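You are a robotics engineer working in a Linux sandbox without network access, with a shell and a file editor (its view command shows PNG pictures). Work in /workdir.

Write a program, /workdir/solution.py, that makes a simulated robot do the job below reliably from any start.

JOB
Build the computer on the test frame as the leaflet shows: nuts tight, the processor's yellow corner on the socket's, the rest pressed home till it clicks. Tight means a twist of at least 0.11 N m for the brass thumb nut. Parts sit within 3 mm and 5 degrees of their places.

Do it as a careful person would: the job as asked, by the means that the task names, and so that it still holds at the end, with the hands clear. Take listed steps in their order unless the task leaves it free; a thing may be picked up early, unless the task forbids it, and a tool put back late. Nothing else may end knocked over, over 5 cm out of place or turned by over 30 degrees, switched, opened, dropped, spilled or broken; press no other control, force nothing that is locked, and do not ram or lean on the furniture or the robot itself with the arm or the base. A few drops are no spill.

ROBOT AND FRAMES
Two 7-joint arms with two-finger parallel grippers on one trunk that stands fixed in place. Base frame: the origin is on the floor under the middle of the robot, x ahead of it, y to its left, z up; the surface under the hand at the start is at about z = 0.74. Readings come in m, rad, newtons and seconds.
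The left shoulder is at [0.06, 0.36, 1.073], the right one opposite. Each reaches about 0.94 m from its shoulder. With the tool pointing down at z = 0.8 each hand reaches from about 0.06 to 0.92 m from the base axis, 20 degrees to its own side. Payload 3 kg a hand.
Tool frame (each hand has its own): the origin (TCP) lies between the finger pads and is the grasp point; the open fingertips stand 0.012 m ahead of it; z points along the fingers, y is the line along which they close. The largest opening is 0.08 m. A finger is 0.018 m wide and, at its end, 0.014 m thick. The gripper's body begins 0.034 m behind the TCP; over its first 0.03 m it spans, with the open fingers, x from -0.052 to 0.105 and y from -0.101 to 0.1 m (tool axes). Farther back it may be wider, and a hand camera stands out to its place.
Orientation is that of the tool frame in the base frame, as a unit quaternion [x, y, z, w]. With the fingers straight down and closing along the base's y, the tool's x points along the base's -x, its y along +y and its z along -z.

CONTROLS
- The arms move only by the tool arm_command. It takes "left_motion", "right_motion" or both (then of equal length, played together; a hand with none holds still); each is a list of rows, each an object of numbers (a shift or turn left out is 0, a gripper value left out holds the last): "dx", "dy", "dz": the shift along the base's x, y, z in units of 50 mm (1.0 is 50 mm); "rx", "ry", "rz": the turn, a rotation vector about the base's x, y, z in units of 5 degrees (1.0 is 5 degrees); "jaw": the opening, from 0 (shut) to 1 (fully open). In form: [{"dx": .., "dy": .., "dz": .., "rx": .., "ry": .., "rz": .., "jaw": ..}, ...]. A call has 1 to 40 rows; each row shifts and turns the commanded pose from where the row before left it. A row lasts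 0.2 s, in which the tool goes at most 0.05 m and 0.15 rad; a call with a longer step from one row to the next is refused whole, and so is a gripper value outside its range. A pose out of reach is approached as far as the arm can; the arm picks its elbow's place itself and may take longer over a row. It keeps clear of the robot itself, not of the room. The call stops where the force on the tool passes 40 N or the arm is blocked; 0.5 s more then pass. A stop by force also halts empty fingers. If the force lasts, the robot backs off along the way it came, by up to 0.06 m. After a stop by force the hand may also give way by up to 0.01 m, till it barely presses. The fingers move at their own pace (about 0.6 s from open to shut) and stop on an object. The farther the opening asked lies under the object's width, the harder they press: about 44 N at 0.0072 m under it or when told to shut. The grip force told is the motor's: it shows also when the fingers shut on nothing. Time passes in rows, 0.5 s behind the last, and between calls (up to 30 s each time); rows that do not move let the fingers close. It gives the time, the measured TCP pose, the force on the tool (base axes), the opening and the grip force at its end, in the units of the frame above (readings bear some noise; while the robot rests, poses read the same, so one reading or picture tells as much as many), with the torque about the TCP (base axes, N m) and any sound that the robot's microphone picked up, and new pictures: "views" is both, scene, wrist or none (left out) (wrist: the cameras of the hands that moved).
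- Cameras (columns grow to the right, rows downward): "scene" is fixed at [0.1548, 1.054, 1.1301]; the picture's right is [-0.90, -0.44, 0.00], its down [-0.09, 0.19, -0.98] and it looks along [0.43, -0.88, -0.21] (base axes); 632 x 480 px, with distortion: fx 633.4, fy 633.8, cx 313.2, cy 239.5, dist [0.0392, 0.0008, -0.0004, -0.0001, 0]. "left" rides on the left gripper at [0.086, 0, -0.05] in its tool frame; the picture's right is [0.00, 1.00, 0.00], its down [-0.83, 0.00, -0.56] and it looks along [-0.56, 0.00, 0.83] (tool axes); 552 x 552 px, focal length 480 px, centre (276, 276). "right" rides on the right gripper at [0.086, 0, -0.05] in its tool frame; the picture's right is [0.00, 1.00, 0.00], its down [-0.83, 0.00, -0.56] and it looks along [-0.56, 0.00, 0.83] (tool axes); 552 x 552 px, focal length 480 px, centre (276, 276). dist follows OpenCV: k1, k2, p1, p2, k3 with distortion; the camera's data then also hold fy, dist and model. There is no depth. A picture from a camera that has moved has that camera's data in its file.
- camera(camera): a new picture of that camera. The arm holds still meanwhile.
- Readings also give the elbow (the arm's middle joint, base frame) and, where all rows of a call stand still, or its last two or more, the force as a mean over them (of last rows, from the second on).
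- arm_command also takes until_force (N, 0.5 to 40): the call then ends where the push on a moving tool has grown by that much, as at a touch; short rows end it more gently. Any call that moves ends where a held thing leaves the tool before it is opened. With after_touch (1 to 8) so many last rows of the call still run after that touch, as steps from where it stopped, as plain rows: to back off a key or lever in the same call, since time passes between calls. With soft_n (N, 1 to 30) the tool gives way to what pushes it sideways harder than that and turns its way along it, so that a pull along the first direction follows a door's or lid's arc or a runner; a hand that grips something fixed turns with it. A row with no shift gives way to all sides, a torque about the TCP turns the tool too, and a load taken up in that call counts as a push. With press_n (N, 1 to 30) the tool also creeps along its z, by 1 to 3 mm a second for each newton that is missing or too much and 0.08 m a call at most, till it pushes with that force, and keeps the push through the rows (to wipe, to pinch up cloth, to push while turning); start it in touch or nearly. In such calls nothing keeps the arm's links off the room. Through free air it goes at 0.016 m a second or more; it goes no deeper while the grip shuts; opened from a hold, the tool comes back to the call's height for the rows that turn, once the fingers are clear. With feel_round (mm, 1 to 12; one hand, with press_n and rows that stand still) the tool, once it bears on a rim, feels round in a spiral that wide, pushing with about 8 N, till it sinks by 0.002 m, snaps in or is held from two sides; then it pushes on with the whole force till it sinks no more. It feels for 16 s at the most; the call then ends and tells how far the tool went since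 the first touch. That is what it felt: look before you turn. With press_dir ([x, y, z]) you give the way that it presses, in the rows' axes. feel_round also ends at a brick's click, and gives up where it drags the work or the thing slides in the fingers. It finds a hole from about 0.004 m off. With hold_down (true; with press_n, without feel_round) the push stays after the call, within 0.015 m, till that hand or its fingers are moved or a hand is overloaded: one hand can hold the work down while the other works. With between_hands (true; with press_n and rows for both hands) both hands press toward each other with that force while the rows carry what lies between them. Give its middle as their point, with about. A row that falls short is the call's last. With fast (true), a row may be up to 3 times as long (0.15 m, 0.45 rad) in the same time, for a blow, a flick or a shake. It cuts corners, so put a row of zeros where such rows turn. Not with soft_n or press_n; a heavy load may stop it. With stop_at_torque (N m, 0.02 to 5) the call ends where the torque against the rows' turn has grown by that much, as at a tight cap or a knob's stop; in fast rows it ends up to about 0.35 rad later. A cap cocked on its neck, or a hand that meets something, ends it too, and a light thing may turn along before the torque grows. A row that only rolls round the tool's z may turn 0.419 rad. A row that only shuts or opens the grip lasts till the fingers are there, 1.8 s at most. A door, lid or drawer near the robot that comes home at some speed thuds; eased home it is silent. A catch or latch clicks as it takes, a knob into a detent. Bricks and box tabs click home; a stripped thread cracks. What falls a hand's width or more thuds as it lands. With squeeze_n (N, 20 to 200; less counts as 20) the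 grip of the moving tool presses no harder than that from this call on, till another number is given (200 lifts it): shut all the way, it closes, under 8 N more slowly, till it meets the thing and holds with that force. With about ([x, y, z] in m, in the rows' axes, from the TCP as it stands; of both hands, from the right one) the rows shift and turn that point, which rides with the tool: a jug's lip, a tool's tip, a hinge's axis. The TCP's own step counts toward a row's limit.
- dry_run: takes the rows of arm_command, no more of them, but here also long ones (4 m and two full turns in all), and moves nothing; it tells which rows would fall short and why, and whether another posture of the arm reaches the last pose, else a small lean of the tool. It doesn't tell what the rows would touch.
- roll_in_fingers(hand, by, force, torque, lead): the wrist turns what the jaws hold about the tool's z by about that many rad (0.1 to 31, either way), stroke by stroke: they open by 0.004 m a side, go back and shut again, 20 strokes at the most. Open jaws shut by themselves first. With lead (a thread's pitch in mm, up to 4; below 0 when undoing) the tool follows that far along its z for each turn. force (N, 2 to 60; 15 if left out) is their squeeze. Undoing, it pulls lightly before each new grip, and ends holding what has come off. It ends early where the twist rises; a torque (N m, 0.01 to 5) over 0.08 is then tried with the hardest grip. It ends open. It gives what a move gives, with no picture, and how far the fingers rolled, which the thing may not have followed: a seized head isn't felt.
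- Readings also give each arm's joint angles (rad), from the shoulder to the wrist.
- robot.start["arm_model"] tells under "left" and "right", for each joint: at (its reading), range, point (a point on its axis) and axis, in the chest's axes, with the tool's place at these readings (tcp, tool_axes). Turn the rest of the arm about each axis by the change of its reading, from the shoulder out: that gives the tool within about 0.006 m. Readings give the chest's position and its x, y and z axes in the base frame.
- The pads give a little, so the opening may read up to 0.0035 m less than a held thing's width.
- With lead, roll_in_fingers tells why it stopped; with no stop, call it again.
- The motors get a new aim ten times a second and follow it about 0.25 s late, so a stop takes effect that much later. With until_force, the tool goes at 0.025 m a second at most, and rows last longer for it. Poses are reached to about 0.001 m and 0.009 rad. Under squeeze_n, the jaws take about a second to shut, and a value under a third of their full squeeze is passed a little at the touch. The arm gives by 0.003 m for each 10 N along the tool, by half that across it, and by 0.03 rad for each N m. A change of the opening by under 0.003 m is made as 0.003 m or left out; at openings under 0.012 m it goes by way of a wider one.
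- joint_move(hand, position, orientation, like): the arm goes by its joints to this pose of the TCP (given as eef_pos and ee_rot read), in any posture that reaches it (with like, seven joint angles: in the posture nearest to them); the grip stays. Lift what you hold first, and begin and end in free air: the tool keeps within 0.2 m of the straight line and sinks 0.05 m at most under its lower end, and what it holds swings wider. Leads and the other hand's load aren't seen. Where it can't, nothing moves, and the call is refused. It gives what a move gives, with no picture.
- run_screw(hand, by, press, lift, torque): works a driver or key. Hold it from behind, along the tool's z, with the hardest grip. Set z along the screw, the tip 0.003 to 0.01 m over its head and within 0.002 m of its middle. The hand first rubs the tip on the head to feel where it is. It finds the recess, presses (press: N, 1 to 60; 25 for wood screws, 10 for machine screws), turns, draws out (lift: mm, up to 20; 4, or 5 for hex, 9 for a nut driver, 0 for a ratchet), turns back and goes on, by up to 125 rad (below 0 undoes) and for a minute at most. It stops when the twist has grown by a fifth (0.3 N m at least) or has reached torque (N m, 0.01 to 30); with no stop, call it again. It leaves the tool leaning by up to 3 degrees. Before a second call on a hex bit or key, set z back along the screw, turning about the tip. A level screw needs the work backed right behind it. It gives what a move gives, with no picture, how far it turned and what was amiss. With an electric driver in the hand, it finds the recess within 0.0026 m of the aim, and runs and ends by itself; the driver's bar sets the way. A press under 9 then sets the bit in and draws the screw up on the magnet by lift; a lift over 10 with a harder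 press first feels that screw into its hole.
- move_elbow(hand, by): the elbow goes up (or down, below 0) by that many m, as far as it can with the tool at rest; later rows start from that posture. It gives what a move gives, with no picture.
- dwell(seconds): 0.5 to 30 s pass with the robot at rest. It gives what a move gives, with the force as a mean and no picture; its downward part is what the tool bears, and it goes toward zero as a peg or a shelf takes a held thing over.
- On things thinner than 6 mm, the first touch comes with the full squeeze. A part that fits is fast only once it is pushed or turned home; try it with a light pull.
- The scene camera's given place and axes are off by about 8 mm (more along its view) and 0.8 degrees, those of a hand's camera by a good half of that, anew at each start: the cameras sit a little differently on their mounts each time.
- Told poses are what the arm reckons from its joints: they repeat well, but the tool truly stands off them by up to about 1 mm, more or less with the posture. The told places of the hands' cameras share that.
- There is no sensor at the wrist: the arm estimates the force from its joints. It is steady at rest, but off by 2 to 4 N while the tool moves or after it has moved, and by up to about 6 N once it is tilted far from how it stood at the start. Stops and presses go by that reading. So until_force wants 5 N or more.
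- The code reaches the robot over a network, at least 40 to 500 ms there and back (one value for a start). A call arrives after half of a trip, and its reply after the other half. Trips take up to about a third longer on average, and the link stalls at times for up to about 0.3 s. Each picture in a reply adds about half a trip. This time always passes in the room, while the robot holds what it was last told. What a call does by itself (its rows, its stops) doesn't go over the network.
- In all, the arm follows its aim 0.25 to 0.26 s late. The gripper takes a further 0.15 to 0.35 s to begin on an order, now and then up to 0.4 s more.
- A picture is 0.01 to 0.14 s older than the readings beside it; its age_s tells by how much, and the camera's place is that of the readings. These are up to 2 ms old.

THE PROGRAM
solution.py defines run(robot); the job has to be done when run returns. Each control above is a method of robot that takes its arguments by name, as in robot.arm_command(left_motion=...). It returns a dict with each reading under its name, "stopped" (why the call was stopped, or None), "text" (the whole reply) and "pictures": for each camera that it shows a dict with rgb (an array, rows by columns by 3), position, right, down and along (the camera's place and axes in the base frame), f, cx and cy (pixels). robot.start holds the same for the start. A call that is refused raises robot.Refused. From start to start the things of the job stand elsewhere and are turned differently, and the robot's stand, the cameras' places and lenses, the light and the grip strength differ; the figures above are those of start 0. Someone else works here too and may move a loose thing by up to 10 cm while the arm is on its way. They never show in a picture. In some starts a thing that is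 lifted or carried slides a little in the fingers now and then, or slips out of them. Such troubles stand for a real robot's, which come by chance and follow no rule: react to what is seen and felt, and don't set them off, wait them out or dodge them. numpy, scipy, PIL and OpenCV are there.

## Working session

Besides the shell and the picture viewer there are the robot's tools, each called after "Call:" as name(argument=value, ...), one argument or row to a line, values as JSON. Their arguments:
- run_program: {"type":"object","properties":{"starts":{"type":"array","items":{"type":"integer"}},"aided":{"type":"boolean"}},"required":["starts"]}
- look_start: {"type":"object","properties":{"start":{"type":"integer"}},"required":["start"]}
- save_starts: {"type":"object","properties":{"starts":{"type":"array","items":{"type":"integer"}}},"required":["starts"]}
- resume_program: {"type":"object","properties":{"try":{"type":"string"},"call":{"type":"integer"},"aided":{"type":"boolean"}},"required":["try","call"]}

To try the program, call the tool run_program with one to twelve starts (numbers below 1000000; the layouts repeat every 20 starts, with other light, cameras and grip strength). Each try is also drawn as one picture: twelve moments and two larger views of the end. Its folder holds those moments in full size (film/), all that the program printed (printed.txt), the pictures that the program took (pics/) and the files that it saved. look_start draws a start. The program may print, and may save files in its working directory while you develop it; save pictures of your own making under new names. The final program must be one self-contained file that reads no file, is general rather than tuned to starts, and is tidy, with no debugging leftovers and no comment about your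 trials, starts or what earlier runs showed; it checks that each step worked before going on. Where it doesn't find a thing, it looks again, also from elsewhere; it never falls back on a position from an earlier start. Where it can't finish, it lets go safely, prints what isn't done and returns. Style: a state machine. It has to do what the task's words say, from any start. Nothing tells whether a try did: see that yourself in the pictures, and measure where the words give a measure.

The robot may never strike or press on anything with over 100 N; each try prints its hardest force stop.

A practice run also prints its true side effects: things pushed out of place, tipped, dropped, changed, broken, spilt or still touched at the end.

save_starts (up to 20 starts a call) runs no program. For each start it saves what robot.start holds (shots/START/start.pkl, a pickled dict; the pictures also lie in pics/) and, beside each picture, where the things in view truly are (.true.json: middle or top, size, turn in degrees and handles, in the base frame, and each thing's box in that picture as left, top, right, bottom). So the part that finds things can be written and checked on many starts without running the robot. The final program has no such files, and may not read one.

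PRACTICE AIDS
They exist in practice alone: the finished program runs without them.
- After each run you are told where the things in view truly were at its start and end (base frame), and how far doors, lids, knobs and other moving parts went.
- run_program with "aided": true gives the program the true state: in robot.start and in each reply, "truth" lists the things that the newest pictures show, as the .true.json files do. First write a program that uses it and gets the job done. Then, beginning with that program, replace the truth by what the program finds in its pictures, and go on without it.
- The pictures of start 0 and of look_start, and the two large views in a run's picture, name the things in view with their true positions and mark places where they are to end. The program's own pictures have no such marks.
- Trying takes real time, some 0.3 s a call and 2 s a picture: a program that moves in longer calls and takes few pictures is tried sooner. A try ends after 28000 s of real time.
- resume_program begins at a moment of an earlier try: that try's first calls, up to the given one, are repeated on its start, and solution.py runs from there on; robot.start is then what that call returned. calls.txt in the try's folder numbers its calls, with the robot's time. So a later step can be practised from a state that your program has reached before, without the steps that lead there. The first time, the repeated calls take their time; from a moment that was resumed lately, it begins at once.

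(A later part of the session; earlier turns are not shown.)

```bash
cd /workdir && cat src/20_shapes.py src/25_parts.py
```

```text
CORNERS = [(-1, -1), (-1, 1), (1, 1), (1, -1)]
STUD_PITCH = 77.0
STUD_TOP = 36.0
BOARD_SEAT = 25.6
FLOOR = 4.0
THREAD_LEAD = 0.7


def corner_clips(x, y, reach, length, low, high):
    """Four L-shaped clips round a square: their walls and outer upper edges."""
    solids, lines = [], []
    for a, b in CORNERS:
        tip = (x + a * reach, y + b * reach, high)
        lines += [(tip, (tip[0] - a * length, tip[1], high)), (tip, (tip[0], tip[1] - b * length, high))]
        solids += [box(tip[0] - a * length / 2, tip[1] - b, length, 2, low, high),
                   box(tip[0] - a, tip[1] - b * length / 2, 2, length, low, high)]
    return solids, lines


def hand_shape(opening):
    """The gripper with its camera and wrist, in the tool's frame."""
    solids = [box(0, 0, 44, 202, -45, -34), box(0, 0, 62, 202, -110, -45), box(-40, 0, 24, 30, -110, -44),
              box(50, 0, 40, 30, -105, -55), box(86, 0, 38, 44, -80, -34), box(0, 0, 120, 120, -300, -110)]
    for side in (-1, 1):
        for thickness, low, high in ((14.6, -7, 12), (18.7, -13, -7), (22.8, -19, -13), (26.3, -34, -19)):
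            solids.append(box(0, side * (opening / MM + thickness) / 2, 18 if high > 0 else 21, thickness, low, high))
    return Shape(solids)


def tray_shape(colour, fittings):
    solids, lines = [box(0, 0, 260, 283, 0, FLOOR), *fittings], []
    for side in (-1, 1):
        solids += [box(side * 127.5, 0, 5, 283, 0, 11), box(0, side * 139, 260, 5, 0, 11)]
        lines += [((side * 130, -128, 11), (side * 130, 128, 11)), ((-116, side * 141.5, 11), (116, side * 141.5, 11))]
    return Shape(solids, lines, 6, **{colour: dots(*[box(x, 0, 0, 220, 4, 4) for x in (-115, 115)], box(0, 0, 160, 250, 4, 4))})


def parts_tray_shape():
    holders = [box(10, -90.5, 24, 24, 4, 12.5), box(10, -5, 13.9, 54.8, 4, 13), box(45, 101, 80, 11.5, 4, 17.6),
               box(-55, -54.5, 7.1, 139, 4, 10.5), box(-95, -54.5, 7.1, 139, 4, 10.5), box(43.3, 110, 92, 7, 4, 10.5)]
    return tray_shape("beige", holders)


def board_tray_shape():
    return tray_shape("grey", [box(0, y, 140, 8, 4, 12.5) for y in (26, -81)])


def leaflet_shape():
    sheet = box(0, 0, 420, 297, -3, 0)
    grid = [((x, -140, 0), (x, 127, 0)) for x in (-100, 0, 100)] + [((-200, y, 0), (200, y, 0)) for y in (-50, 38.5)]
    return Shape([sheet], rim(sheet) + grid, 8, grey=dots(*[box(x, 0, 0, 240, 0, 0) for x in (-204, 204)], box(0, -143, 300, 0, 0, 0)))


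def frame_shape():
    plate, face = box(0, 0, 210.2, 210.2, 4.7, 10.5), box(0, 0, 208.2, 208.2, 0, 11.7)
    solids, lines = [plate, face], rim(face) + rim(plate, 0)
    for a, b in CORNERS:
        x, y = a * STUD_PITCH, b * STUD_PITCH
        solids += [box(x, y, 6.2, 6.2, 11.7, 24), box(x, y, 3.6, 3.6, 24, STUD_TOP)]
        lines += circle(x, y, 4.45, 24, 12)
    return Shape(solids, lines, 5, grey=dots(box(0, 0, 190, 190, 11.7, 11.7), box(0, 0, 80, 80, 11.7, 11.7)))


def board_shape():
    plate, ports = box(0, 0, 170.4, 170.4, -1.6, 0), box(-73.3, 0, 24, 80, 0, 31.5)
    slots = [box(31, 12, 7.1, 138.6, 0, 6.8), box(53, 12, 7.1, 138.6, 0, 6.8), box(-4, -66, 92, 6.9, 0, 6.4)]
    power, chipset = box(75, 0, 13.9, 54.8, 0, 10), box(-20, -36, 32, 26.2, 0, 4.4)
    solids, lines = corner_clips(-20, 22, 30.5, 11, 0, 14.6)
    solids += [plate, ports, power, chipset, box(-20, 22, 43.3, 43.3, 0, 3.0), box(-18.5, 66, 59, 4, 0, 7.7)] + slots
    solids += [box(x, 12 + side * 68, 7.1, 3.5, 0, 11) for x in (31, 53) for side in (-1, 1)]
    for solid in [plate, ports, power, chipset] + slots:
        lines += rim(solid)
    lines += rectangle(75, 0, 9.4, 50.4, 10) + rectangle(-20, -36, 29.1, 23.1, 4.4)
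    lines += rectangle(-20, 22, 43.3, 43.3, 5.4)[::2] + rectangle(-20, 22, 37.9, 37.9, 3.7)[::2]
    lines += loop((-39, 2.9, 3.7), (-26.1, 2.9, 3.7), (-39, 15.8, 3.7))
    for a, b in CORNERS:
        lines += circle(a * STUD_PITCH, b * STUD_PITCH, 2.25, 0, 12)
    for k in range(6):
        lines += circle(-46 + 11 * k, 66, 2.9, 7.7, 8)
    return Shape(solids, lines, green=dots(box(0, 0, 130, 156, 0, 0), box(13, 0, 0, 90, 0, 0), box(75, 0, 0, 110, 0, 0)),
                 blue=dots(*[box(x, 12, 0, 100, 6.8, 6.8) for x in (28.7, 33.3, 50.7, 55.3)]), grey=dots(box(-73.3, 0, 14, 60, 31.5, 31.5)))


def nut_shape():
    solids = [box(0, 0, *size, 5, 15.9) for size in ((11.2, 11.2), (14.6, 6), (6, 14.6))] + [box(0, 0, 6.2, 6.2, 0, 5)]
    rings = [(2.0, 16, 16), (7.5, 16, 16), (8.2, 15.2, 8), (8.1, 5, 16), (4.5, 0.2, 12)]
    return Shape(solids, [line for ring in rings for line in circle(0, 0, *ring)],
                 metal=dots(box(0, 0, 8, 8, 16, 16), *[box(x, 0, 0, 5, 7, 14) for x in (-7.8, 7.8)]))


def processor_shape():
    plate, lid = box(0, 0, 37.4, 37.4, 0, 1.6), box(0, 0, 29.6, 29.6, 1.6, 4.2)
    marks = [((-14, -3, 4.2), (-3, -14, 4.2)), ((-18, -13, 1.6), (-13, -18, 1.6))]
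    return Shape([plate, lid], rim(plate) + rim(lid) + marks, 1.5, grey=dots(box(3, 3, 14, 14, 4.2, 4.2)),
                 green=dots(box(16.8, 0, 0, 28, 1.6, 1.6), box(0, 16.8, 28, 0, 1.6, 1.6)), yellow=dots(box(-11.5, -11.5, 3, 3, 4.2, 4.2)))


def cooler_shape():
    block = box(0, 0, 27.9, 22, 0, 15.8)
    lines = wire(block)[4:]
    for k in range(-3, 4):
        lines += rectangle(4.32 * k, 0, 2.2, 22, 15.8)
    return Shape([block], lines, 2, metal=dots(box(0, 0, 17.3, 14, 15.8, 15.8)))


def sink_shape():
    block = box(0, 0, 51.8, 51.8, 0, 29.7)
    solids, lines = corner_clips(0, 0, 27.7, 11, 28, 35.4)
    for i in range(-4, 5):
        for j in range(-4, 5):
            if abs(i) + abs(j) < 7 and (i + j) % 2 == 0:
                lines += rectangle(6.25 * i, 6.25 * j, 4.3, 4.3, 29.7)
    return Shape(solids + [block], lines + wire(block)[4:], grey=dots(box(0, 0, 37.5, 37.5, 29.7, 29.7)))


def fan_shape():
    block = box(0, 0, 50, 50, 0, 15)
    return Shape([block * [1, 1, 0.9]], wire(block) + circle(0, 0, 23.3, 15, 40) + circle(0, 0, 9, 14.4, 20), 2,
                 orange=dots(box(0, 0, 9, 9, 14.4, 14.4)), grey=dots(box(0, 0, 43, 43, 15, 15))[[0, 2, 6, 8]])


def power_shape():
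    case, plug = box(0, 0, 11.4, 51.5, 9.6, 33.7), box(0, 0, 8.8, 49.7, 0, 9.6)
    return Shape([case, plug], wire(case) + wire(plug)[4:], 2,
                 yellow=dots(box(0, 0, 5, 40, 33.7, 33.7), *[box(x, 0, 0, 40, 15, 29) for x in (-5.7, 5.7)]))


def memory_shape():
    stick = box(0, 0, 5.6, 132.2, 6, 32.7)
    lines = rim(stick) + wire(stick)[8:]
    for side in (-2.8, 2.8):
        lines += loop((side, 30.2, 32.7), (side, 30.2, 13.4), (side, 60.3, 13.4), (side, 60.3, 32.7))[1:]
    return Shape([stick], lines + rectangle(0, 45.25, 5.6, 30.1, 32.7)[1::2], 1.8,
                 red=dots(box(0, -20, 1, 80, 32.7, 32.7), *[box(x, -20, 0, 80, 16, 28) for x in (-2.8, 2.8)]),
                 grey=dots(box(0, 45, 1, 20, 32.7, 32.7), *[box(x, 45, 0, 20, 18, 28) for x in (-2.8, 2.8)]))


def card_shape():
    plate, shroud = box(0, 6.1, 118, 3.9, 7.3, 66.7), box(0, -1.85, 100.6, 12, 14.2, 64)
    bracket, contacts = box(-59.5, -0.2, 1.2, 17, 12.3, 72.2), box(-1.6, 6.1, 82, 1.6, 0.5, 7.3)
    fan = [((ax, -7.85, az), (bx, -7.85, bz)) for (ax, az, _), (bx, bz, _) in circle(11, 39, 20.2, 0, 32)]
    return Shape([plate, shroud, bracket, contacts], wire(plate) + wire(shroud) + wire(bracket) + fan,
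                 purple=dots(box(0, -2.5, 80, 4, 64, 64), box(-30, -7.85, 25, 0, 22, 56)), green=dots(box(0, 8.05, 90, 0, 20, 58)))


def joined(shape, other, place):
    """The shape with another's boxes added, square to it, at place."""
    corners = apply(place, box_corners(other.solids))
    both = copy(shape)
    both.solids = np.r_[shape.solids, np.stack([corners.min(1), corners.max(1)], 1)]
    return both


# ---------------------------------------------------------------- the things of the job

class State(Enum):
    SURVEY = auto()
    CHOOSE = auto()
    FIND = auto()
    PICK = auto()
    HAND_OVER = auto()
    SET_ASIDE = auto()
    INSERT = auto()
    SCREW = auto()
    INSPECT = auto()
    PUSH = auto()
    RECOVER = auto()
    FINISH = auto()
    END = auto()


Hold = namedtuple("Hold", "pose width cost")


def from_above(spots, widths, leans=(0,)):
    """Holds down onto the upright part: the TCP's spots, the best first, and the width for each yaw of the hand."""
    return [Hold(pose(np.array(spot) * MM, facing(yaw + flip, lean)), width * MM, 0.03 * rank + abs(lean) / 150)
            for (rank, spot), (yaw, width), flip, lean in product(enumerate(spots), widths.items(), (0, 180), leans)]


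def from_side(spots, widths, leans=(0,)):
    """The same for the part lying on either of its x faces, in the axes that it then has."""
    return [hold._replace(pose=pose(rotation=turn("z", flip) @ turn("y", -90)) @ hold.pose)
            for hold in from_above(spots, widths, leans) for flip in (0, 180)]


def resting(shape, rotation=np.eye(3), support=FLOOR):
    """The pose over the table of a shape that lies, so turned, on a support of that height."""
    lowest = (box_corners(shape.solids) @ rotation[2]).min()
    return pose(UP * (support * MM - lowest), rotation)


@dataclass(eq=False)
class Kind:
    """A sort of thing. Lengths are in millimetres."""
    name: str
    shape: Shape
    support: float = FLOOR          # height over the table at which it usually stands
    poses: tuple = (np.eye(3),)     # the ways in which it can lie
    turns: int = 1                  # how often it looks the same in a full turn
    holds: tuple = ()
    seats: tuple = ()               # its places on the frame or the board
    rim: float = 0.0                # height over its seat at which it meets its socket
    fixing: State = State.CHOOSE    # what makes it fast
    top: tuple = (0, 0, 0)          # where to push it home

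    @property
    def rests(self):
        return [resting(self.shape, rotation, self.support) for rotation in self.poses]


class Thing(Body):
    def __init__(self, kind, place):
        super().__init__(kind.shape, place)
        self.kind, self.score = kind, 0.0


UPRIGHT, ON_SIDE = np.eye(3), turn("y", 90)
NUT_HOLD = 20.5 * MM
FRAME = Kind("test frame", frame_shape(), support=0, turns=4)
BOARD_TRAY = Kind("mainboard tray", board_tray_shape(), support=0, turns=2)
PARTS_TRAY = Kind("component tray", parts_tray_shape(), support=0, turns=2)
LEAFLET = Kind("leaflet", leaflet_shape(), support=-1, poses=(turn("x", 63.2),))
BOARD = Kind("mainboard", board_shape(), support=12.7, rim=12, seats=[offset(z=BOARD_SEAT)],
             holds=from_above([(-73.3, 0, 29)], {90: 24}))
NUT = Kind("thumb nut", nut_shape(), turns=8, rim=10.4, fixing=State.SCREW,
           seats=[offset(a * STUD_PITCH, b * STUD_PITCH) for a, b in CORNERS],
           holds=from_above([(0, 0, NUT_HOLD / MM)], {0: 16, 45: 16, 90: 16, 135: 16}))
PROCESSOR = Kind("processor", processor_shape(), support=12.8, rim=2.3, seats=[offset(-20, 22, 3.15)],
                 holds=from_above([(0, 0, 12.4)], {0: 37.4}))
COOLER = Kind("chipset cooler", cooler_shape(), turns=2, rim=2.3, fixing=State.PUSH, top=(0, 0, 15.8),
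              seats=[offset(-20, -36, 2.1)], holds=from_above([(0, 0, 19)], {0: 22, 90: 27.9}, (0, 15, -15)))
SINK = Kind("heat sink", sink_shape(), turns=4, rim=5.9, fixing=State.PUSH, top=(0, 0, 29.7),
            seats=[offset(-20, 22, 8.7)], holds=from_above([(0, 0, 26)], {0: 54.6, 90: 54.6}))
FAN = Kind("fan", fan_shape(), turns=4, rim=5.7, fixing=State.PUSH, top=(0, 0, 15),
           seats=[offset(-20, 22, 38.4)], holds=from_above([(0, 0, 16), (0, 0, 20)], {0: 50, 90: 50}, (0, 15, -15)))
POWER = Kind("power module", power_shape(), poses=(UPRIGHT, ON_SIDE), turns=2, rim=9.5, fixing=State.PUSH,
             top=(0, 0, 33.7), seats=[offset(75, 0, 0.5)],
             holds=from_above([(0, 0, 33)], {90: 11.4})
             + from_side([(17, 0, 8.3), (22, 0, 8.3), (13, 0, 8.3), (17, 0, 11), (22, 0, 11), (13, 0, 11)], {0: 51.5})
             + from_side([(16.85, y, z) for z in (8.3, 11) for y in (0, 12, -12)], {90: 33.7}))
MEMORY = Kind("memory module", memory_shape(), support=4.5, rim=5.8, fixing=State.PUSH, top=(0, 0, 32.7),
              seats=[offset(31, 12, 1), offset(53, 12, 1)],
              holds=from_above([(0, y, z) for y in (0, 15, -15, 27, -30) for z in (31, 36)], {90: 5.6}))
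CARD = Kind("graphics card", card_shape(), rim=5.8, fixing=State.PUSH, top=(-1.6, 6.1, 66.7),
            seats=[offset(-2.7, -72.2, 0.6)], holds=from_above([(x, 0.1, 60) for x in (0, 15, -15)], {0: 15.9}))
TRAYS = (BOARD_TRAY, PARTS_TRAY)
FURNITURE = (FRAME, *TRAYS, LEAFLET)
PARTS = (BOARD, NUT, PROCESSOR, COOLER, SINK, FAN, POWER, MEMORY, CARD)
```

```bash
cd /workdir && cat src/30_vision.py src/35_detect.py
```

```text
# ---------------------------------------------------------------- vision

MOUNT_SPREAD = spread(3, 3, 3, 0.4, 0.4, 0.4)
POSTURE_SPREAD = spread(0.3, 0.3, 0.3, 0.04, 0.04, 0.04)
RESTING = spread(30, 30, 0.5, 0.3, 0.3, 30)
STANDING = spread(30, 30, 1, 0.1, 0.1, 30)
UNTILTED = spread(30, 30, 30, 0.2, 0.2, 30)
FREE = spread(30, 30, 30, 30, 30, 30)
CLAMPED = spread(0.4, 0.3, 3, 0.3, 3, 0.5)
RECOGNISED = 0.3
LIKELY, SURE = 0.2, 0.36
FACING_ROBOT = -90.0
SLANTS = 8
HUES = {Colour.RED: (0, 17, 0.35), Colour.ORANGE: (23, 14, 0.4), Colour.YELLOW: (53, 14, 0.35), Colour.METAL: (42, 24, 0.2),
        Colour.BEIGE: (38, 14, 0.18), Colour.GREEN: (132, 42, 0.15), Colour.BLUE: (215, 25, 0.25), Colour.PURPLE: (270, 30, 0.2)}


def finger_boxes(opening):
    half = opening / 2 / MM
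    boxes = []
    for side in (-1, 1):
        boxes += [box(0, side * (half + 7), 19, 15, -10, 13), box(0, side * (half + 14), 23, 27, -40, -6)]
    return np.array(boxes) * MM


def sample(image, pixels):
    flat = pixels.reshape(-1, pixels.shape[-2], 2).astype(np.float32)
    values = cv2.remap(image, flat, None, cv2.INTER_LINEAR, borderMode=cv2.BORDER_CONSTANT)
    return values.reshape(pixels.shape[:-1] + image.shape[2:])


class Mount:
    """A hand's camera: its lens, how it is told to sit on the tool, and how far that is off."""

    def __init__(self, picture, tool):
        axes = np.array([picture["right"], picture["down"], picture["along"]]).T
        self.told = inverse(tool) @ pose(picture["position"], Rotation.from_matrix(axes).as_matrix())
        self.error = np.eye(4)
        self.focal, self.centre = picture["f"], np.array([picture["cx"], picture["cy"]]) - 0.5
        self.size = np.array(np.shape(picture["rgb"])[1::-1])


class Sight:
    """What a hand's camera can see from a tool pose."""

    def __init__(self, tool, mount, opening):
        self.tool, self.told = tool, tool @ mount.told
        self.mount, self.fingers = mount, finger_boxes(opening)

    @property
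    def eye(self):
        return self.told @ self.mount.error

    def pixels(self, local):
        return local[..., :2] / np.maximum(local[..., 2:], 0.01) * self.mount.focal + self.mount.centre

    def project(self, points):
        return self.pixels(apply(inverse(self.eye), points))

    def sees(self, points, bodies=()):
        """Which of these points are in the picture, and behind neither fingers nor bodies."""
        pixels, eye = self.project(points), self.eye[:3, 3]
        seen = ((pixels > 4) & (pixels < self.mount.size - 5)).all(-1)
        for solids, place in [(self.fingers, self.tool)] + [(b.shape.solids, b.pose) for b in bodies]:
            back = inverse(place)
            seen[seen] = ~hidden(apply(back, points[seen]), apply(back, eye), solids)
        return seen


class View(Sight):
    """One picture of a hand's camera, with its gradients."""

    def __init__(self, picture, tool, mount, opening):
        super().__init__(tool, mount, opening)
        self.rgb = np.asarray(picture["rgb"])
        self.smooth = smooth = cv2.GaussianBlur(self.rgb.astype(np.float32), (0, 0), 0.8)
        light = cv2.GaussianBlur(smooth.mean(2), (0, 0), 4)[..., None] + 40
        self.gx = cv2.Sobel(smooth, -1, 1, 0, scale=1 / 8) / light
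        self.gy = cv2.Sobel(smooth, -1, 0, 1, scale=1 / 8) / light
        self.tensor = np.dstack([(a * b).sum(2) for a, b in ((self.gx, self.gx), (self.gx, self.gy), (self.gy, self.gy))])

    @cached_property
    def colours(self):
        """For each colour, how well each pixel has it."""
        hue, saturation, value = cv2.split(cv2.cvtColor(self.smooth / 255, cv2.COLOR_RGB2HSV))
        tint, maps = saturation - 0.03 / (value + 0.01), {}
        for colour, (middle, half, least) in HUES.items():
            maps[colour] = np.clip((half - np.abs(wrap(hue - middle))) / 6 + 0.5, 0, 1) * np.clip((saturation - least) / 0.1 + 0.5, 0, 1)
        maps[Colour.METAL] = np.maximum(maps[Colour.METAL], value > 0.9)
        maps[Colour.GREY] = np.clip(3 - tint / 0.08 - 1.4 * maps[Colour.GREEN], 0, 1)
        return maps

    @cached_property
    def slants(self):
        """For each compass direction, how well each pixel shows an edge that runs so on a level surface."""
        xx, xy, yy = cv2.split(self.tensor)
        angle = np.arctan2(2 * xy, xx - yy) / 2
        pixels = (np.dstack(np.meshgrid(*map(np.arange, self.mount.size))) - self.mount.centre) / self.mount.focal
        across = np.dstack([np.cos(angle), np.sin(angle)])
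        normals = np.dstack([across, -(across * pixels).sum(2)]) @ self.eye[:2, :3].T
        compass = np.arctan2(normals[..., 1], normals[..., 0]).astype(np.float32)
        strength = np.hypot(2 * xy, xx - yy) / (xx + yy + 0.04 ** 2)
        return [strength * np.maximum(np.cos(2 * (compass - np.pi * k / SLANTS)), 0) ** 2 for k in range(SLANTS)]


def find_edges(view, eye, body, seen, reach):
    """For the body's seen edge points: how far off the picture's nearest strong edge lies."""
    world = apply(body.pose, body.shape.points[seen])
    local = apply(inverse(eye), world)
    at = view.pixels(local)
    along = view.pixels(local + body.shape.tangents[seen] @ body.pose[:3, :3].T @ eye[:3, :3] * 1e-4) - at
    along /= np.linalg.norm(along, axis=1, keepdims=True) + 1e-12
    normal = np.c_[-along[:, 1], along[:, 0]]
    steps = np.arange(-reach - 0.5, reach + 0.6, 0.5)
    across = 0
    for slide in (-1.5, 0, 1.5):
        spots = (at + slide * along)[:, None] + steps[:, None] * normal[:, None]
        across = across + sample(view.gx, spots) * normal[:, None, :1] + sample(view.gy, spots) * normal[:, None, 1:]
    strength = np.linalg.norm(across, axis=2) / 3
    middle, before, after = strength[:, 1:-1], strength[:, :-2], strength[:, 2:]
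    peaks = middle * (middle >= before) * (middle > after) * np.exp(-0.5 * (steps[1:-1] / reach) ** 2)
    best, rows = peaks.argmax(1), np.arange(len(at))
    m, b, a = middle[rows, best], before[rows, best], after[rows, best]
    shift = steps[1:-1][best] + 0.25 * np.clip((a - b) / np.maximum(2 * m - a - b, 1e-9), -1, 1)
    weight = (peaks[rows, best] > 0) * m ** 2 / (m ** 2 + 0.04 ** 2)
    pull = np.c_[normal, -(normal * local[:, :2]).sum(1) / local[:, 2]] * view.mount.focal / local[:, 2:]
    return world, local, pull, shift, weight


def adjust(bodies, views, spreads, others=(), axes=np.eye(3), reaches=(4, 3, 2, 1.5, 1.5), calibrate=False):
    """Moves the bodies, and with calibrate the camera's mount, till the edges lie on the pictures'."""
    mount, starts = views[0].mount, [body.pose for body in bodies]
    slack = np.zeros((len(views), 6))
    first_view = 6 + 6 * len(bodies)
    size = first_view + 6 * len(views)
    both = np.kron(np.eye(2), axes)
    prior = np.zeros((size, size))
    prior[:6, :6] = np.diag((MOUNT_SPREAD * (1 if calibrate else 1e-4)) ** -2)
    for i, sigma in enumerate(spreads):
        prior[6 + 6 * i:12 + 6 * i, 6 + 6 * i:12 + 6 * i] = both @ np.diag(sigma ** -2) @ both.T
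    prior[first_view:, first_view:] = np.diag(np.tile(POSTURE_SPREAD * (1 if len(views) > 1 else 1e-3), len(views)) ** -2)
    everything = list(bodies) + list(others)
    seen = [[view.sees(b.points, everything) for b in bodies] for view in views]
    for reach in reaches:
        state = np.r_[difference(mount.error, np.eye(4)) * calibrate,
                      np.ravel([difference(b.pose, s) for b, s in zip(bodies, starts)]), slack.ravel()]
        matrix, vector = prior.copy(), -prior @ state
        agreed, counted = np.zeros((2, len(bodies), len(views)))
        for v, view in enumerate(views):
            eye = view.eye @ nudged(np.eye(4), slack[v])
            for i, body in enumerate(bodies):
                if seen[v][i].sum() < 4:
                    continue
                world, local, pull, shift, weight = find_edges(view, eye, body, seen[v][i], reach)
                weight = weight / (1 + (shift / (0.45 * reach)) ** 2) ** 2
                outer = pull @ eye[:3, :3].T
                by_eye = -np.c_[pull, np.cross(local, pull)]
                jacobian = np.c_[by_eye, outer, np.cross(world - body.pose[:3, 3], outer), by_eye]
                columns = np.r_[0:6, 6 + 6 * i:12 + 6 * i, first_view + 6 * v:first_view + 6 * v + 6]
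                matrix[np.ix_(columns, columns)] += jacobian.T @ (jacobian * weight[:, None])
                vector[columns] += jacobian.T @ (weight * shift)
                agreed[i, v], counted[i, v] = weight.sum(), len(weight)
        step = np.linalg.solve(matrix, vector)
        if calibrate:
            mount.error = nudged(mount.error, step[:6])
        for i, body in enumerate(bodies):
            body.pose = nudged(body.pose, step[6 + 6 * i:12 + 6 * i])
            body.support = agreed[i].sum() / max(counted[i].sum(), 10)
            body.weakest = (agreed[i] / np.maximum(counted[i], 10)).min()
        slack += step[first_view:].reshape(-1, 6)
    return slack


def sliding(direction, millimetres):
    return [np.r_[direction / np.linalg.norm(direction) * millimetres * MM, 0, 0, 0]]


def turning(axis, degrees, lever=np.zeros(3)):
    return [np.r_[np.cross(axis, lever), axis] * np.radians(degrees)]


def level(millimetres, degrees):
    """The ways in which a thing can move on a level surface."""
    return sliding(np.eye(3)[0], millimetres) + sliding(np.eye(3)[1], millimetres) + turning(UP, degrees)


def edge_scores(body, view, twists, others=(), limit=260):
    """How well the body's edges meet the picture's after each of the twists."""
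    seen = np.flatnonzero(view.sees(body.points, [body, *others]))
    if len(seen) < 8:
        return np.zeros(len(twists))
    seen = seen[np.linspace(0, len(seen) - 1, min(limit, len(seen))).astype(int)]
    back = inverse(view.eye)
    arms = body.shape.points[seen] @ body.pose[:3, :3].T
    local = apply(back, arms + body.pose[:3, 3])
    along = view.pixels(local + body.shape.tangents[seen] @ (back @ body.pose)[:3, :3].T * 1e-4) - view.pixels(local)
    along = (along / (np.linalg.norm(along, axis=1, keepdims=True) + 1e-12)).astype(np.float32)
    scores = []
    for part in np.array_split(twists, len(twists) // 2000 + 1):
        moved = arms @ (back[:3, :3] @ spin(part[:, 3:])).transpose(0, 2, 1)
        spots = view.pixels(moved + apply(back, part[:, :3] + body.pose[:3, 3])[:, None])
        xx, xy, yy = np.moveaxis(sample(view.tensor, spots), -1, 0)
        across = xx * along[:, 1] ** 2 - 2 * xy * along[:, 0] * along[:, 1] + yy * along[:, 0] ** 2
        scores.append((across ** 2 / ((xx + yy + 0.04 ** 2) * (xx + yy) + 1e-12)).mean(1))
    return np.concatenate(scores)


def search(body, views, ranges, sigma, others=(), axes=np.eye(3), tries=3):
    """Finds the body within the ranges (twists, either way) of where it is believed to be, and fits it there."""
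    counts = []
    for twist in ranges:
        moved = apply(nudged(body.pose, twist), body.shape.points)
        shifts = [np.linalg.norm(view.project(moved) - view.project(body.points), axis=1) for view in views]
        counts.append(int(np.clip(np.median(shifts, axis=1).max() / 1.7 + 0.5, 1, 60)))
    ticks = np.stack(np.meshgrid(*[np.arange(-n, n + 1) for n in counts]), -1).reshape(-1, len(ranges))
    twists = ticks / counts @ np.array(ranges)
    scores = sum(edge_scores(body, view, twists, others) for view in views)
    fits = []
    for _ in range(tries):
        best = scores.argmax()
        fits.append(Body(body.shape, nudged(body.pose, twists[best])))
        adjust(fits[-1:], views, [sigma], others, axes, reaches=(3, 2, 1.5, 1.5))
        scores[np.linalg.norm(ticks - ticks[best], axis=1) < 2.5] = 0
    best = max(fits, key=lambda fit: fit.support)
    body.pose, body.support, body.weakest = best.pose, best.support, best.weakest
    return body.support


def calibrate(body, views):
    """Works out how the camera sits on the hand from several pictures of a resting body."""
    mount, marks, seen = views[0].mount, body.shape.points[::7], []
    for view in views:
        fit = Body(body.shape, body.pose)
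        search(fit, [view], level(14, 2), FREE)
        adjust([fit], [view], [FREE])
        if fit.support > 0.35:
            visible = marks[view.sees(apply(fit.pose, marks))]
            seen.append((view, visible, view.project(apply(fit.pose, visible))))

    def misfit(values):
        error, place = nudged(np.eye(4), values[:6]), nudged(body.pose, values[6:])
        return np.concatenate([values[:6] / MOUNT_SPREAD] + [
            (view.pixels(apply(inverse(view.told @ error) @ place, points)) - pixels).ravel() / 3
            for view, points, pixels in seen])

    if len(seen) < 4:
        return False
    values = least_squares(misfit, np.zeros(12), x_scale=0.001, loss="soft_l1").x
    mount.error, body.pose = nudged(np.eye(4), values[:6]), nudged(body.pose, values[6:])
    adjust([body], [view for view, _, _ in seen], [FREE], calibrate=True)
    return body.support > 0.35


def follow(thing, view, others):
    """Fits a thing near where it is believed to be, keeping its height, and scores how well it shows there."""
    fit = Body(thing.shape, thing.pose)
    search(fit, [view], level(9, 4), spread(30, 30, 3, 0.2, 0.2, 30), others)
    thing.score = fit.support * paintwork(fit, view, others)
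    if fit.support < RECOGNISED or thing.score < LIKELY:
        thing.score = 0.0
    else:
        ray = fit.middle - view.eye[:3, 3]
        thing.pose = shifted(fit.pose, ray * (thing.pose[2, 3] - fit.pose[2, 3]) / ray[2])
    return thing.score


def paintwork(body, view, others):
    """How well the worst of the body's colours shows where it should."""
    shares = []
    for colour, points in body.shape.paint.items():
        points = apply(body.pose, points)
        points = points[view.sees(points, [body, *others])]
        if len(points) > 2:
            shares.append(sample(view.colours[colour], view.project(points)).mean())
    return min(1.0, 1.25 * min(shares, default=0.0))


def scan(shape, rest, turns, view):
    """Scores each level place and yaw of a resting shape on a grid under the camera: scores, yaws, grid and cell."""
    eye, size = view.eye[:3, 3], Body(shape, rest).radius
    rays = np.c_[(np.array(CORNERS + [(0, 0)]) * view.mount.size / 2) / view.mount.focal, np.ones(5)] @ view.eye[:3, :3].T
    ground = eye + rays * np.clip((rest[2, 3] - eye[2]) / np.minimum(rays[:, 2:], -0.1), 0, 0.9)
    pixel = np.linalg.norm(ground[-1] - eye) / view.mount.focal
    cell = max(1.5 * pixel, size / 28)
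    margin = int(np.linalg.norm(shape.points, axis=1).max() / cell) + 2
    corner = ground[:, :2].min(0) - margin * cell
    columns, rows = (np.ptp(ground[:, :2], axis=0) / cell).astype(int)

    @lru_cache(None)
    def spread_out(channel):
        image = view.colours[channel - SLANTS] if channel >= SLANTS else view.slants[channel]
        width = int(cell / pixel / 2 + 0.7) * 2 + 1
        return cv2.dilate((image * 255).astype(np.uint8), np.ones((width, width), np.uint8))

    @lru_cache(None)
    def layer(channel, level):
        lens = np.array([[view.mount.focal, 0, view.mount.centre[0]], [0, view.mount.focal, view.mount.centre[1]], [0, 0, 1]])
        plane = np.c_[np.eye(3)[:, :2] * cell, np.r_[corner, level * cell] - eye]
        return cv2.warpPerspective(spread_out(channel), lens @ view.eye[:3, :3].T @ plane, (columns + 2 * margin, rows + 2 * margin),
                                   flags=cv2.INTER_NEAREST | cv2.WARP_INVERSE_MAP, borderValue=70).astype(np.uint16)

    def average(channels, points):
        total = np.zeros((rows, columns), np.uint16)
        for channel, (x, y, z) in zip(channels, np.rint(points / cell).astype(int) + [margin, margin, 0]):
            total += layer(channel, z)[y:y + rows, x:x + columns]
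        return total.astype(np.float32) / (255 * max(len(points), 1))

    few = np.random.default_rng(0).permutation(len(shape.points))[:120]
    painted = np.concatenate(list(shape.paint.values()))
    paints = np.concatenate([[SLANTS + colour] * len(points) for colour, points in shape.paint.items()])
    yaws = FACING_ROBOT + np.linspace(-180, 180, int(2 * np.pi / turns * size / cell) + 1, endpoint=False) / turns
    scores = []
    for yaw in yaws:
        place = pose(rotation=turn("z", yaw)) @ rest
        lookout = apply(inverse(place), eye - ground[-1] * [1, 1, 0])
        edges = few[~hidden(shape.points[few], lookout, shape.solids)][:60]
        normals = np.cross(shape.points[edges] - lookout, shape.tangents[edges]) @ place[:3, :3].T
        slants = np.rint(heading(normals.T) / 180 * SLANTS).astype(int) % SLANTS
        shown = ~hidden(painted, lookout, shape.solids)
        scores.append(0.7 * average(slants, apply(place, shape.points[edges])) + 0.3 * average(paints[shown], apply(place, painted[shown])))
    return np.array(scores), yaws, corner + margin * cell, cell


def clash(thing, other):
    """Whether two things cannot both be where they seem to be."""
    if (thing.kind in TRAYS) != (other.kind in TRAYS) and (thing.kind in PARTS or other.kind in PARTS):
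        return False
    return gaps(thing.shape.solids, thing.pose, other).min() < -2.5 * MM


def detect(kind, view, table, others):
    """All that looks like a thing of that kind in the picture."""
    found = []
    for rest in kind.rests:
        rest = raised(rest, table)
        scores, yaws, corner, cell = scan(kind.shape, rest, kind.turns if rest[2, 2] > 0.9 else 1, view)
        for _ in range(4 + 2 * len(kind.seats)):
            k, row, column = np.unravel_index(scores.argmax(), scores.shape)
            if scores[k, row, column] < 0.5:
                break
            scores[np.arange(k - 4, k + 5) % len(yaws), max(row - 5, 0):row + 6, max(column - 5, 0):column + 6] = 0
            thing = Thing(kind, pose([*corner + [column * cell, row * cell], 0], turn("z", yaws[k])) @ rest)
            if follow(thing, view, others) and view.sees(thing.points).mean() > 0.7:
                found.append(thing)
    return found


def likeliest(things, wanted):
    """The best-scored things that can all be there together, no more of each kind than wanted."""
    kept = []
    for thing in sorted(things, key=lambda thing: -thing.score):
        if sum(other.kind is thing.kind for other in kept) < wanted(thing.kind) and not any(clash(thing, other) for other in kept):
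            kept.append(thing)
    return kept
```

```bash
cd /workdir && cat src/40_motion.py src/50_bench.py
```

```text
# ---------------------------------------------------------------- arms

FULL_OPENING = 0.08
WRIST_TRAVEL = 152.0
ARM_LENGTH, WRIST_OFFSET, HAND_LENGTH = 0.712, 0.088, 0.2104


class Arm:
    """One arm, moved to absolute poses, with what it holds."""

    def __init__(self, robot, side):
        self.robot, self.side = robot, side
        self.sign = 1 if side == "left" else -1
        self.shoulder = np.array(robot.start["arm_model"][side]["point"][0]) + robot.start["chest position"]
        self.clicked = self.calibrated = False
        self.load = self.hold = self.grip = self.grip_seen = self.grip_support = None
        self.note(robot.start)
        self.aim, self.mount = self.pose, Mount(self.picture, self.pose)

    def note(self, reply):
        side = self.side
        self.pose = pose(reply[side + "_eef_pos"], Rotation.from_quat(reply[side + "_ee_rot"]).as_matrix())
        self.force, self.opening = np.array(reply[side + "_force"]), reply[side + "_grip_width"]
        self.joints, self.picture = np.array(reply[side + "_joint angles"]), reply["pictures"].get(side)
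        self.text, self.stopped = reply["text"], reply["stopped"]
        for sound in re.findall(r"snap|pop", " ".join(re.findall(r"heard:.*", self.text))):
            self.clicked = sound == "snap"
        if self.load:
            self.load.pose = self.pose @ self.grip

    def azimuth(self, tool):
        return heading(tool[:3, 3] - self.shoulder)

    def wrist(self, tool):
        """The yaw of a tool pose, counted from the middle of the wrist's travel."""
        return wrap(tool_yaw(tool) - self.azimuth(tool) + 45 * self.sign)

    def stretch(self, tool):
        """The share of the arm's length that a tool pose needs."""
        x, y, z = (tool[:3, 3] - HAND_LENGTH * tool[:3, 2] - self.shoulder) @ tool[:3, :3]
        return np.hypot(np.hypot(x, y) - WRIST_OFFSET, z) / ARM_LENGTH

    def reaches(self, tool):
        return 0.22 < self.stretch(tool) < 1 and abs(self.wrist(tool)) < WRIST_TRAVEL

    def holds(self, width):
        return -4.5 * MM < self.opening - width < 2 * MM and self.opening > width / 3

    def play(self, path, jaw=None, **options):
        """Runs rows through these poses. False if the call ended early."""
        for first in range(0, len(path), 40):
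            rows = []
            for place in path[first:first + 40]:
                twist = difference(place, self.aim)
                values = np.r_[twist[:3] / 0.05, np.degrees(twist[3:]) / 5]
                rows.append(dict(zip(("dx", "dy", "dz", "rx", "ry", "rz"), values.tolist())))
                if jaw is not None:
                    rows[-1]["jaw"] = float(np.clip(jaw / FULL_OPENING, 0, 1))
                self.aim = place
            self.note(self.robot.arm_command(**{self.side + "_motion": rows}, **options))
            if self.stopped or "out of reach" in self.text:
                self.aim = self.pose
                return False
        if "press_n" in options:
            self.aim = self.pose
        elif np.linalg.norm(self.force) < 5 and not options:
            self.aim = shifted(self.aim, (self.pose[:3, 3] - self.aim[:3, 3]) / 2)
        return True

    def path(self, start, goals, step=0.04):
        """Straight ways through the goals, turning the way round that the wrist allows."""
        way = []
        for goal in goals:
            yaw = self.wrist(goal) - self.wrist(start) + wrap(self.azimuth(goal) - self.azimuth(start))
            rest = Rotation.from_matrix(turn("z", -yaw) @ goal[:3, :3] @ start[:3, :3].T).as_rotvec()
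            shift = goal[:3, 3] - start[:3, 3]
            count = int(max(np.linalg.norm(shift) / step, (abs(np.radians(yaw)) + np.linalg.norm(rest)) / 0.14)) + 1
            way += [pose(start[:3, 3] + shift * s, turn("z", yaw * s) @ spin(rest * s) @ start[:3, :3])
                    for s in np.arange(1, count + 1) / count] + [goal]
            start = goal
        return way

    def move(self, *goals, step=0.04, **options):
        if not self.play(self.path(self.aim, goals, step), **options):
            raise Trouble(f"the {self.side} hand was stopped on its way")

    def settle(self, goal, points=np.zeros((1, 3)), within=0.7 * MM):
        """Corrects the tool's pose till the points (in its frame) are where the goal has them."""
        for _ in range(8):
            if np.linalg.norm((apply(goal, points) - apply(self.pose, points))[:, :2], axis=1).max() < within:
                break
            self.move(goal)

    def set_jaws(self, opening):
        self.play([self.aim], jaw=opening)

    def press(self, force, rows=12, **options):
        """Creeps down till the hand bears on something with that force."""
        self.play([self.aim] * rows, press_n=force, press_dir=[0, 0, -1], **options)

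    def roll(self, angle, torque):
        """One stroke on a thumb nut: how far the fingers rolled, and whether they met the torque."""
        self.note(self.robot.roll_in_fingers(hand=self.side, by=angle, force=15, torque=torque, lead=THREAD_LEAD))
        self.aim = self.pose
        rolled = re.search(r"fingers rolled: (-?[\d.]+)", self.text)
        return float(rolled[1]) if rolled else 0.0, "rose to the torque" in self.text

    def roll_to(self, goal):
        """Rolls the open hand round its own axis, then makes up the rest of the way."""
        angle = np.radians(self.wrist(self.aim) - self.wrist(goal))
        shares = np.linspace(0, 1, int(abs(angle) / 0.4) + 2)[1:]
        if not self.play([self.aim @ pose(rotation=spin(UP * angle * share)) for share in shares] + [goal, goal]):
            raise Trouble(f"the {self.side} hand was stopped on its way")

    def untwist(self):
        """Brings the elbow back over the line from shoulder to hand. Needs free air."""
        if abs(self.joints[2]) > 0.6:
            like = self.joints * [0, 1, 0, 1, 0, 1, 1] + np.eye(7)[0] * -np.radians(self.azimuth(self.pose))
            self.note(self.robot.joint_move(hand=self.side, position=self.aim[:3, 3].tolist(), like=like.tolist(),
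                                            orientation=Rotation.from_matrix(self.aim[:3, :3]).as_quat().tolist()))
            self.aim = self.pose

    def look(self):
        self.note(self.robot.arm_command(**{self.side + "_motion": [{}]}, views="wrist"))
        return View(self.picture, self.pose, self.mount, self.opening)

    def viewpoint(self, target, distance, rotation, above=0.0):
        """The tool pose from which a point shows in the picture's middle, or so many degrees above it."""
        ray = self.mount.told[:3, :3] @ turn("x", above)[:, 2]
        return pose(target - rotation @ (self.mount.told[:3, 3] + distance * ray), rotation)


# ---------------------------------------------------------------- the bench

TABLE_HEIGHT = 0.74
TABLE = Shape([box(500, 0, 3000, 3000, -50, 0)])
UNEXPLORED = Shape([box(500, 0, 3000, 3000, -50, 290)])
TRAVEL_GAP = 12 * MM

Option = namedtuple("Option", "cost arm hold opening place")
NO_OPTION = Option(np.inf, None, None, None, None)


def cheapest(options):
    return min(options, key=lambda option: option.cost, default=NO_OPTION)


def way_out(tool):
    """The steepest direction in which open fingers slide off what they hold."""
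    way = UP - tool[2, 1] * tool[:3, 1]
    return way / np.linalg.norm(way)


def crowding(room):
    """Near zero with room all round, more for each thing that is close, endless at a touch."""
    return (np.exp(-room / (2 * MM)) + 0.05 * np.exp(-room / (10 * MM))).sum() if room.min() > 0 else np.inf


class Bench:
    """What is known to be on the table, and how the hands get about among it."""

    def __init__(self, robot):
        self.arms = [Arm(robot, side) for side in ("left", "right")]
        self.table, self.ground = TABLE_HEIGHT, UNEXPLORED
        self.things = []
        self.chance, self.whim = np.random.default_rng(0), 0.0

    def other(self, arm):
        return self.arms[arm is self.arms[0]]

    def all(self, kind):
        return [thing for thing in self.things if thing.kind is kind]

    def around(self, arm, *without):
        """Everything but this arm's hand and the things named."""
        other = self.other(arm)
        return [Body(hand_shape(other.opening), other.pose)] + [thing for thing in self.things if thing not in without]

    def fixed(self, *without):
        """The table and what is on it, but for the things named."""
        return [Body(self.ground, pose(UP * self.table))] + [thing for thing in self.things if thing not in without]

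    def room(self, arm, tool, opening=None):
        """The least gap round the hand and its load at a tool pose."""
        moving = [(hand_shape(max(arm.opening, opening or 0)).solids, tool)]
        if arm.load:
            moving.append((arm.load.shape.solids, tool @ arm.grip))
        bodies = self.around(arm)[:1] + self.fixed(arm.load)
        return min(gaps(*solids, body).min() for body in bodies for solids in moving)

    # ------------------------------------------------------------ choosing holds

    def option(self, arm, hold, place, part, giver=()):
        """The best opening for the fingers round the part if it stands at place, and how awkward that is."""
        tool = place @ hold.pose
        if tool[2, 2] > -0.7 or not arm.reaches(tool):
            return NO_OPTION
        widest = hand_shape(FULL_OPENING).solids
        bodies = [body for body in [*self.fixed(part), *giver] if gaps(widest, tool, body, UP * 0.06).min() < 0.04]
        cost = hold.cost + 0.1 * (arm.wrist(tool) / WRIST_TRAVEL) ** 4 + 0.3 * arm.stretch(tool) ** 12
        cost += self.whim * self.chance.random()
        options = []
        for margin in np.array([6, 4, 2.5, 1.6]) * MM:
            opening = min(hold.width + 2 * margin, FULL_OPENING)
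            room = [gaps(hand_shape(opening).solids, tool, body, way_out(tool) * 0.06) for body in bodies]
            options.append(Option(cost + crowding(np.concatenate(room + [[margin, margin]])), arm, hold, opening, place))
        return cheapest(options)

    def seating(self, arm, hold, part, seat):
        """The best of the part's like turns on its seat, sooner the one that it has."""
        options = []
        for k in range(part.kind.turns):
            option = self.option(arm, hold, seat @ offset(yaw=360 * k / part.kind.turns), part)
            if option.cost < np.inf:
                options.append(option._replace(cost=option.cost + abs(difference(option.place, part.pose)[5]) / 15))
        return cheapest(options)

    def meeting(self, giver, hold, part, seat):
        """Where the part, held from its side, can be shown upright to the other hand, and that hand's best hold."""
        taker, options = self.other(giver), []
        if abs(hold.pose[2, 2]) > 0.4:
            return NO_OPTION
        rotation = turn("z", -90 * giver.sign - heading(hold.pose[:3, 2]))
        for shift in product((-0.04, -0.1), (0.0, 0.08, 0.16, -0.08), (0.2, 0.25)):
            place = pose(seat[:3, 3] * [1, 1, 0] + UP * self.table + shift, rotation)
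            hand = Body(hand_shape(hold.width), place @ hold.pose)
            bodies = self.fixed(part)
            if giver.stretch(hand.pose) < 0.95 and all(gaps(hand.shape.solids, hand.pose, b).min() > 0.025 for b in bodies):
                options += [self.option(taker, second, place, part, [hand]) for second in part.kind.holds]
            if cheapest(options).cost < 1:
                break
        for option in sorted(options, key=lambda option: option.cost)[:8]:
            if option.cost < np.inf and self.seating(taker, option.hold, part, seat).cost < np.inf:
                return option
        return NO_OPTION

    def plan(self, part, seat):
        """How best to pick the part up, and what is to be done with it then."""
        picks = [self.option(arm, hold, part.pose, part) for arm in self.arms for hold in part.kind.holds]
        picks = sorted((pick for pick in picks if pick.cost < np.inf), key=lambda pick: pick.cost)
        for sequel, state in ((self.seating, State.INSERT), (self.meeting, State.HAND_OVER)):
            best = NO_OPTION
            for pick in picks:
                if pick.cost < best.cost:
                    best = cheapest([best, pick._replace(cost=pick.cost + sequel(pick.arm, pick.hold, part, seat).cost)])
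            if best.cost < np.inf:
                return best, state
        return cheapest(picks), State.SET_ASIDE

    def free_place(self, arm, part):
        """A roomy place in a tray, in reach of both hands if may be, for the part to lie as it did."""
        options, other = [], self.other(arm)
        rest = resting(part.shape, part.pose[:3, :3])
        for tray in self.all(BOARD_TRAY) + self.all(PARTS_TRAY):
            for x, y in product(np.arange(-90, 91, 30), np.arange(-105, 106, 30)):
                place = shifted(rest, (tray.pose @ offset(x, y))[:3, 3])
                room = [gaps(part.shape.solids, raised(place, 2 * MM), body, UP * 0.1) for body in self.fixed(part)]
                cost = crowding(np.concatenate(room) / 5) + max(arm.stretch(place @ arm.hold.pose), other.stretch(place @ arm.hold.pose)) ** 8
                if cost < np.inf:
                    option = self.option(arm, arm.hold, place, part)
                    options.append(option._replace(cost=option.cost + cost))
        return cheapest(options)

    # ------------------------------------------------------------ getting about

    def travel(self, arm, goal, opening=None):
        """Takes the hand, with what it holds, up, across and down to the goal, as low as is safe."""
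        start = arm.aim
        for height, detour in product(max(start[2, 3], goal[2, 3]) + np.arange(0, 0.36, 0.02), (0.0, 0.12)):
            up, over = raised(start, height - start[2, 3]), raised(goal, height - goal[2, 3])
            across = [shifted(up, [-detour, 0, 0]), shifted(over, [-detour, 0, 0])] * (detour > 0) + [over]
            if all(arm.stretch(p) < 1 and self.room(arm, p, opening) > TRAVEL_GAP for p in [up] + arm.path(up, across)):
                if opening is not None and height > start[2, 3]:
                    arm.move(up)
                    up = arm.aim
                return arm.move(up, *across, goal, jaw=opening)
        raise Trouble(f"there is no free way for the {arm.side} hand")

    def hover(self, arm, tool, opening=None):
        """Travels to the tool pose, or as near above it as there is room."""
        for height in np.arange(0, 0.2, 0.005):
            if self.room(arm, raised(tool, height), opening) > TRAVEL_GAP:
                return self.travel(arm, raised(tool, height), opening)
        raise Trouble(f"there is no room for the {arm.side} hand")

    def vantage(self, arm, target, distance, yaw=0.0, lean=34.0):
        """The free pose in reach, most like the one asked for, from which the camera looks at the target."""
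        turns = product((0, 30, -30, 60, -60, 90, -90, 135, -135, 180), (0, -12, -24, -36, -48), (1, 0.85, 1.2))
        for swing, tip, scale in sorted(turns, key=lambda t: abs(t[0]) / 60 - t[1] / 12 + 8 * abs(t[2] - 1)):
            tool = arm.viewpoint(target, distance * scale, facing(yaw + swing, lean + tip))
            if arm.reaches(tool) and arm.stretch(tool) < 0.97 and self.room(arm, tool, FULL_OPENING) > 2 * TRAVEL_GAP:
                return tool
        return None

    def park(self, arm, beside):
        """Takes the hand off to its own side of a place."""
        place = pose([min(beside[0], 0.5), beside[1] + 0.43 * arm.sign, self.table + 0.25], facing(0))
        if apart(arm.pose, place) > 0.02:
            self.hover(arm, place)
            arm.untwist()
```

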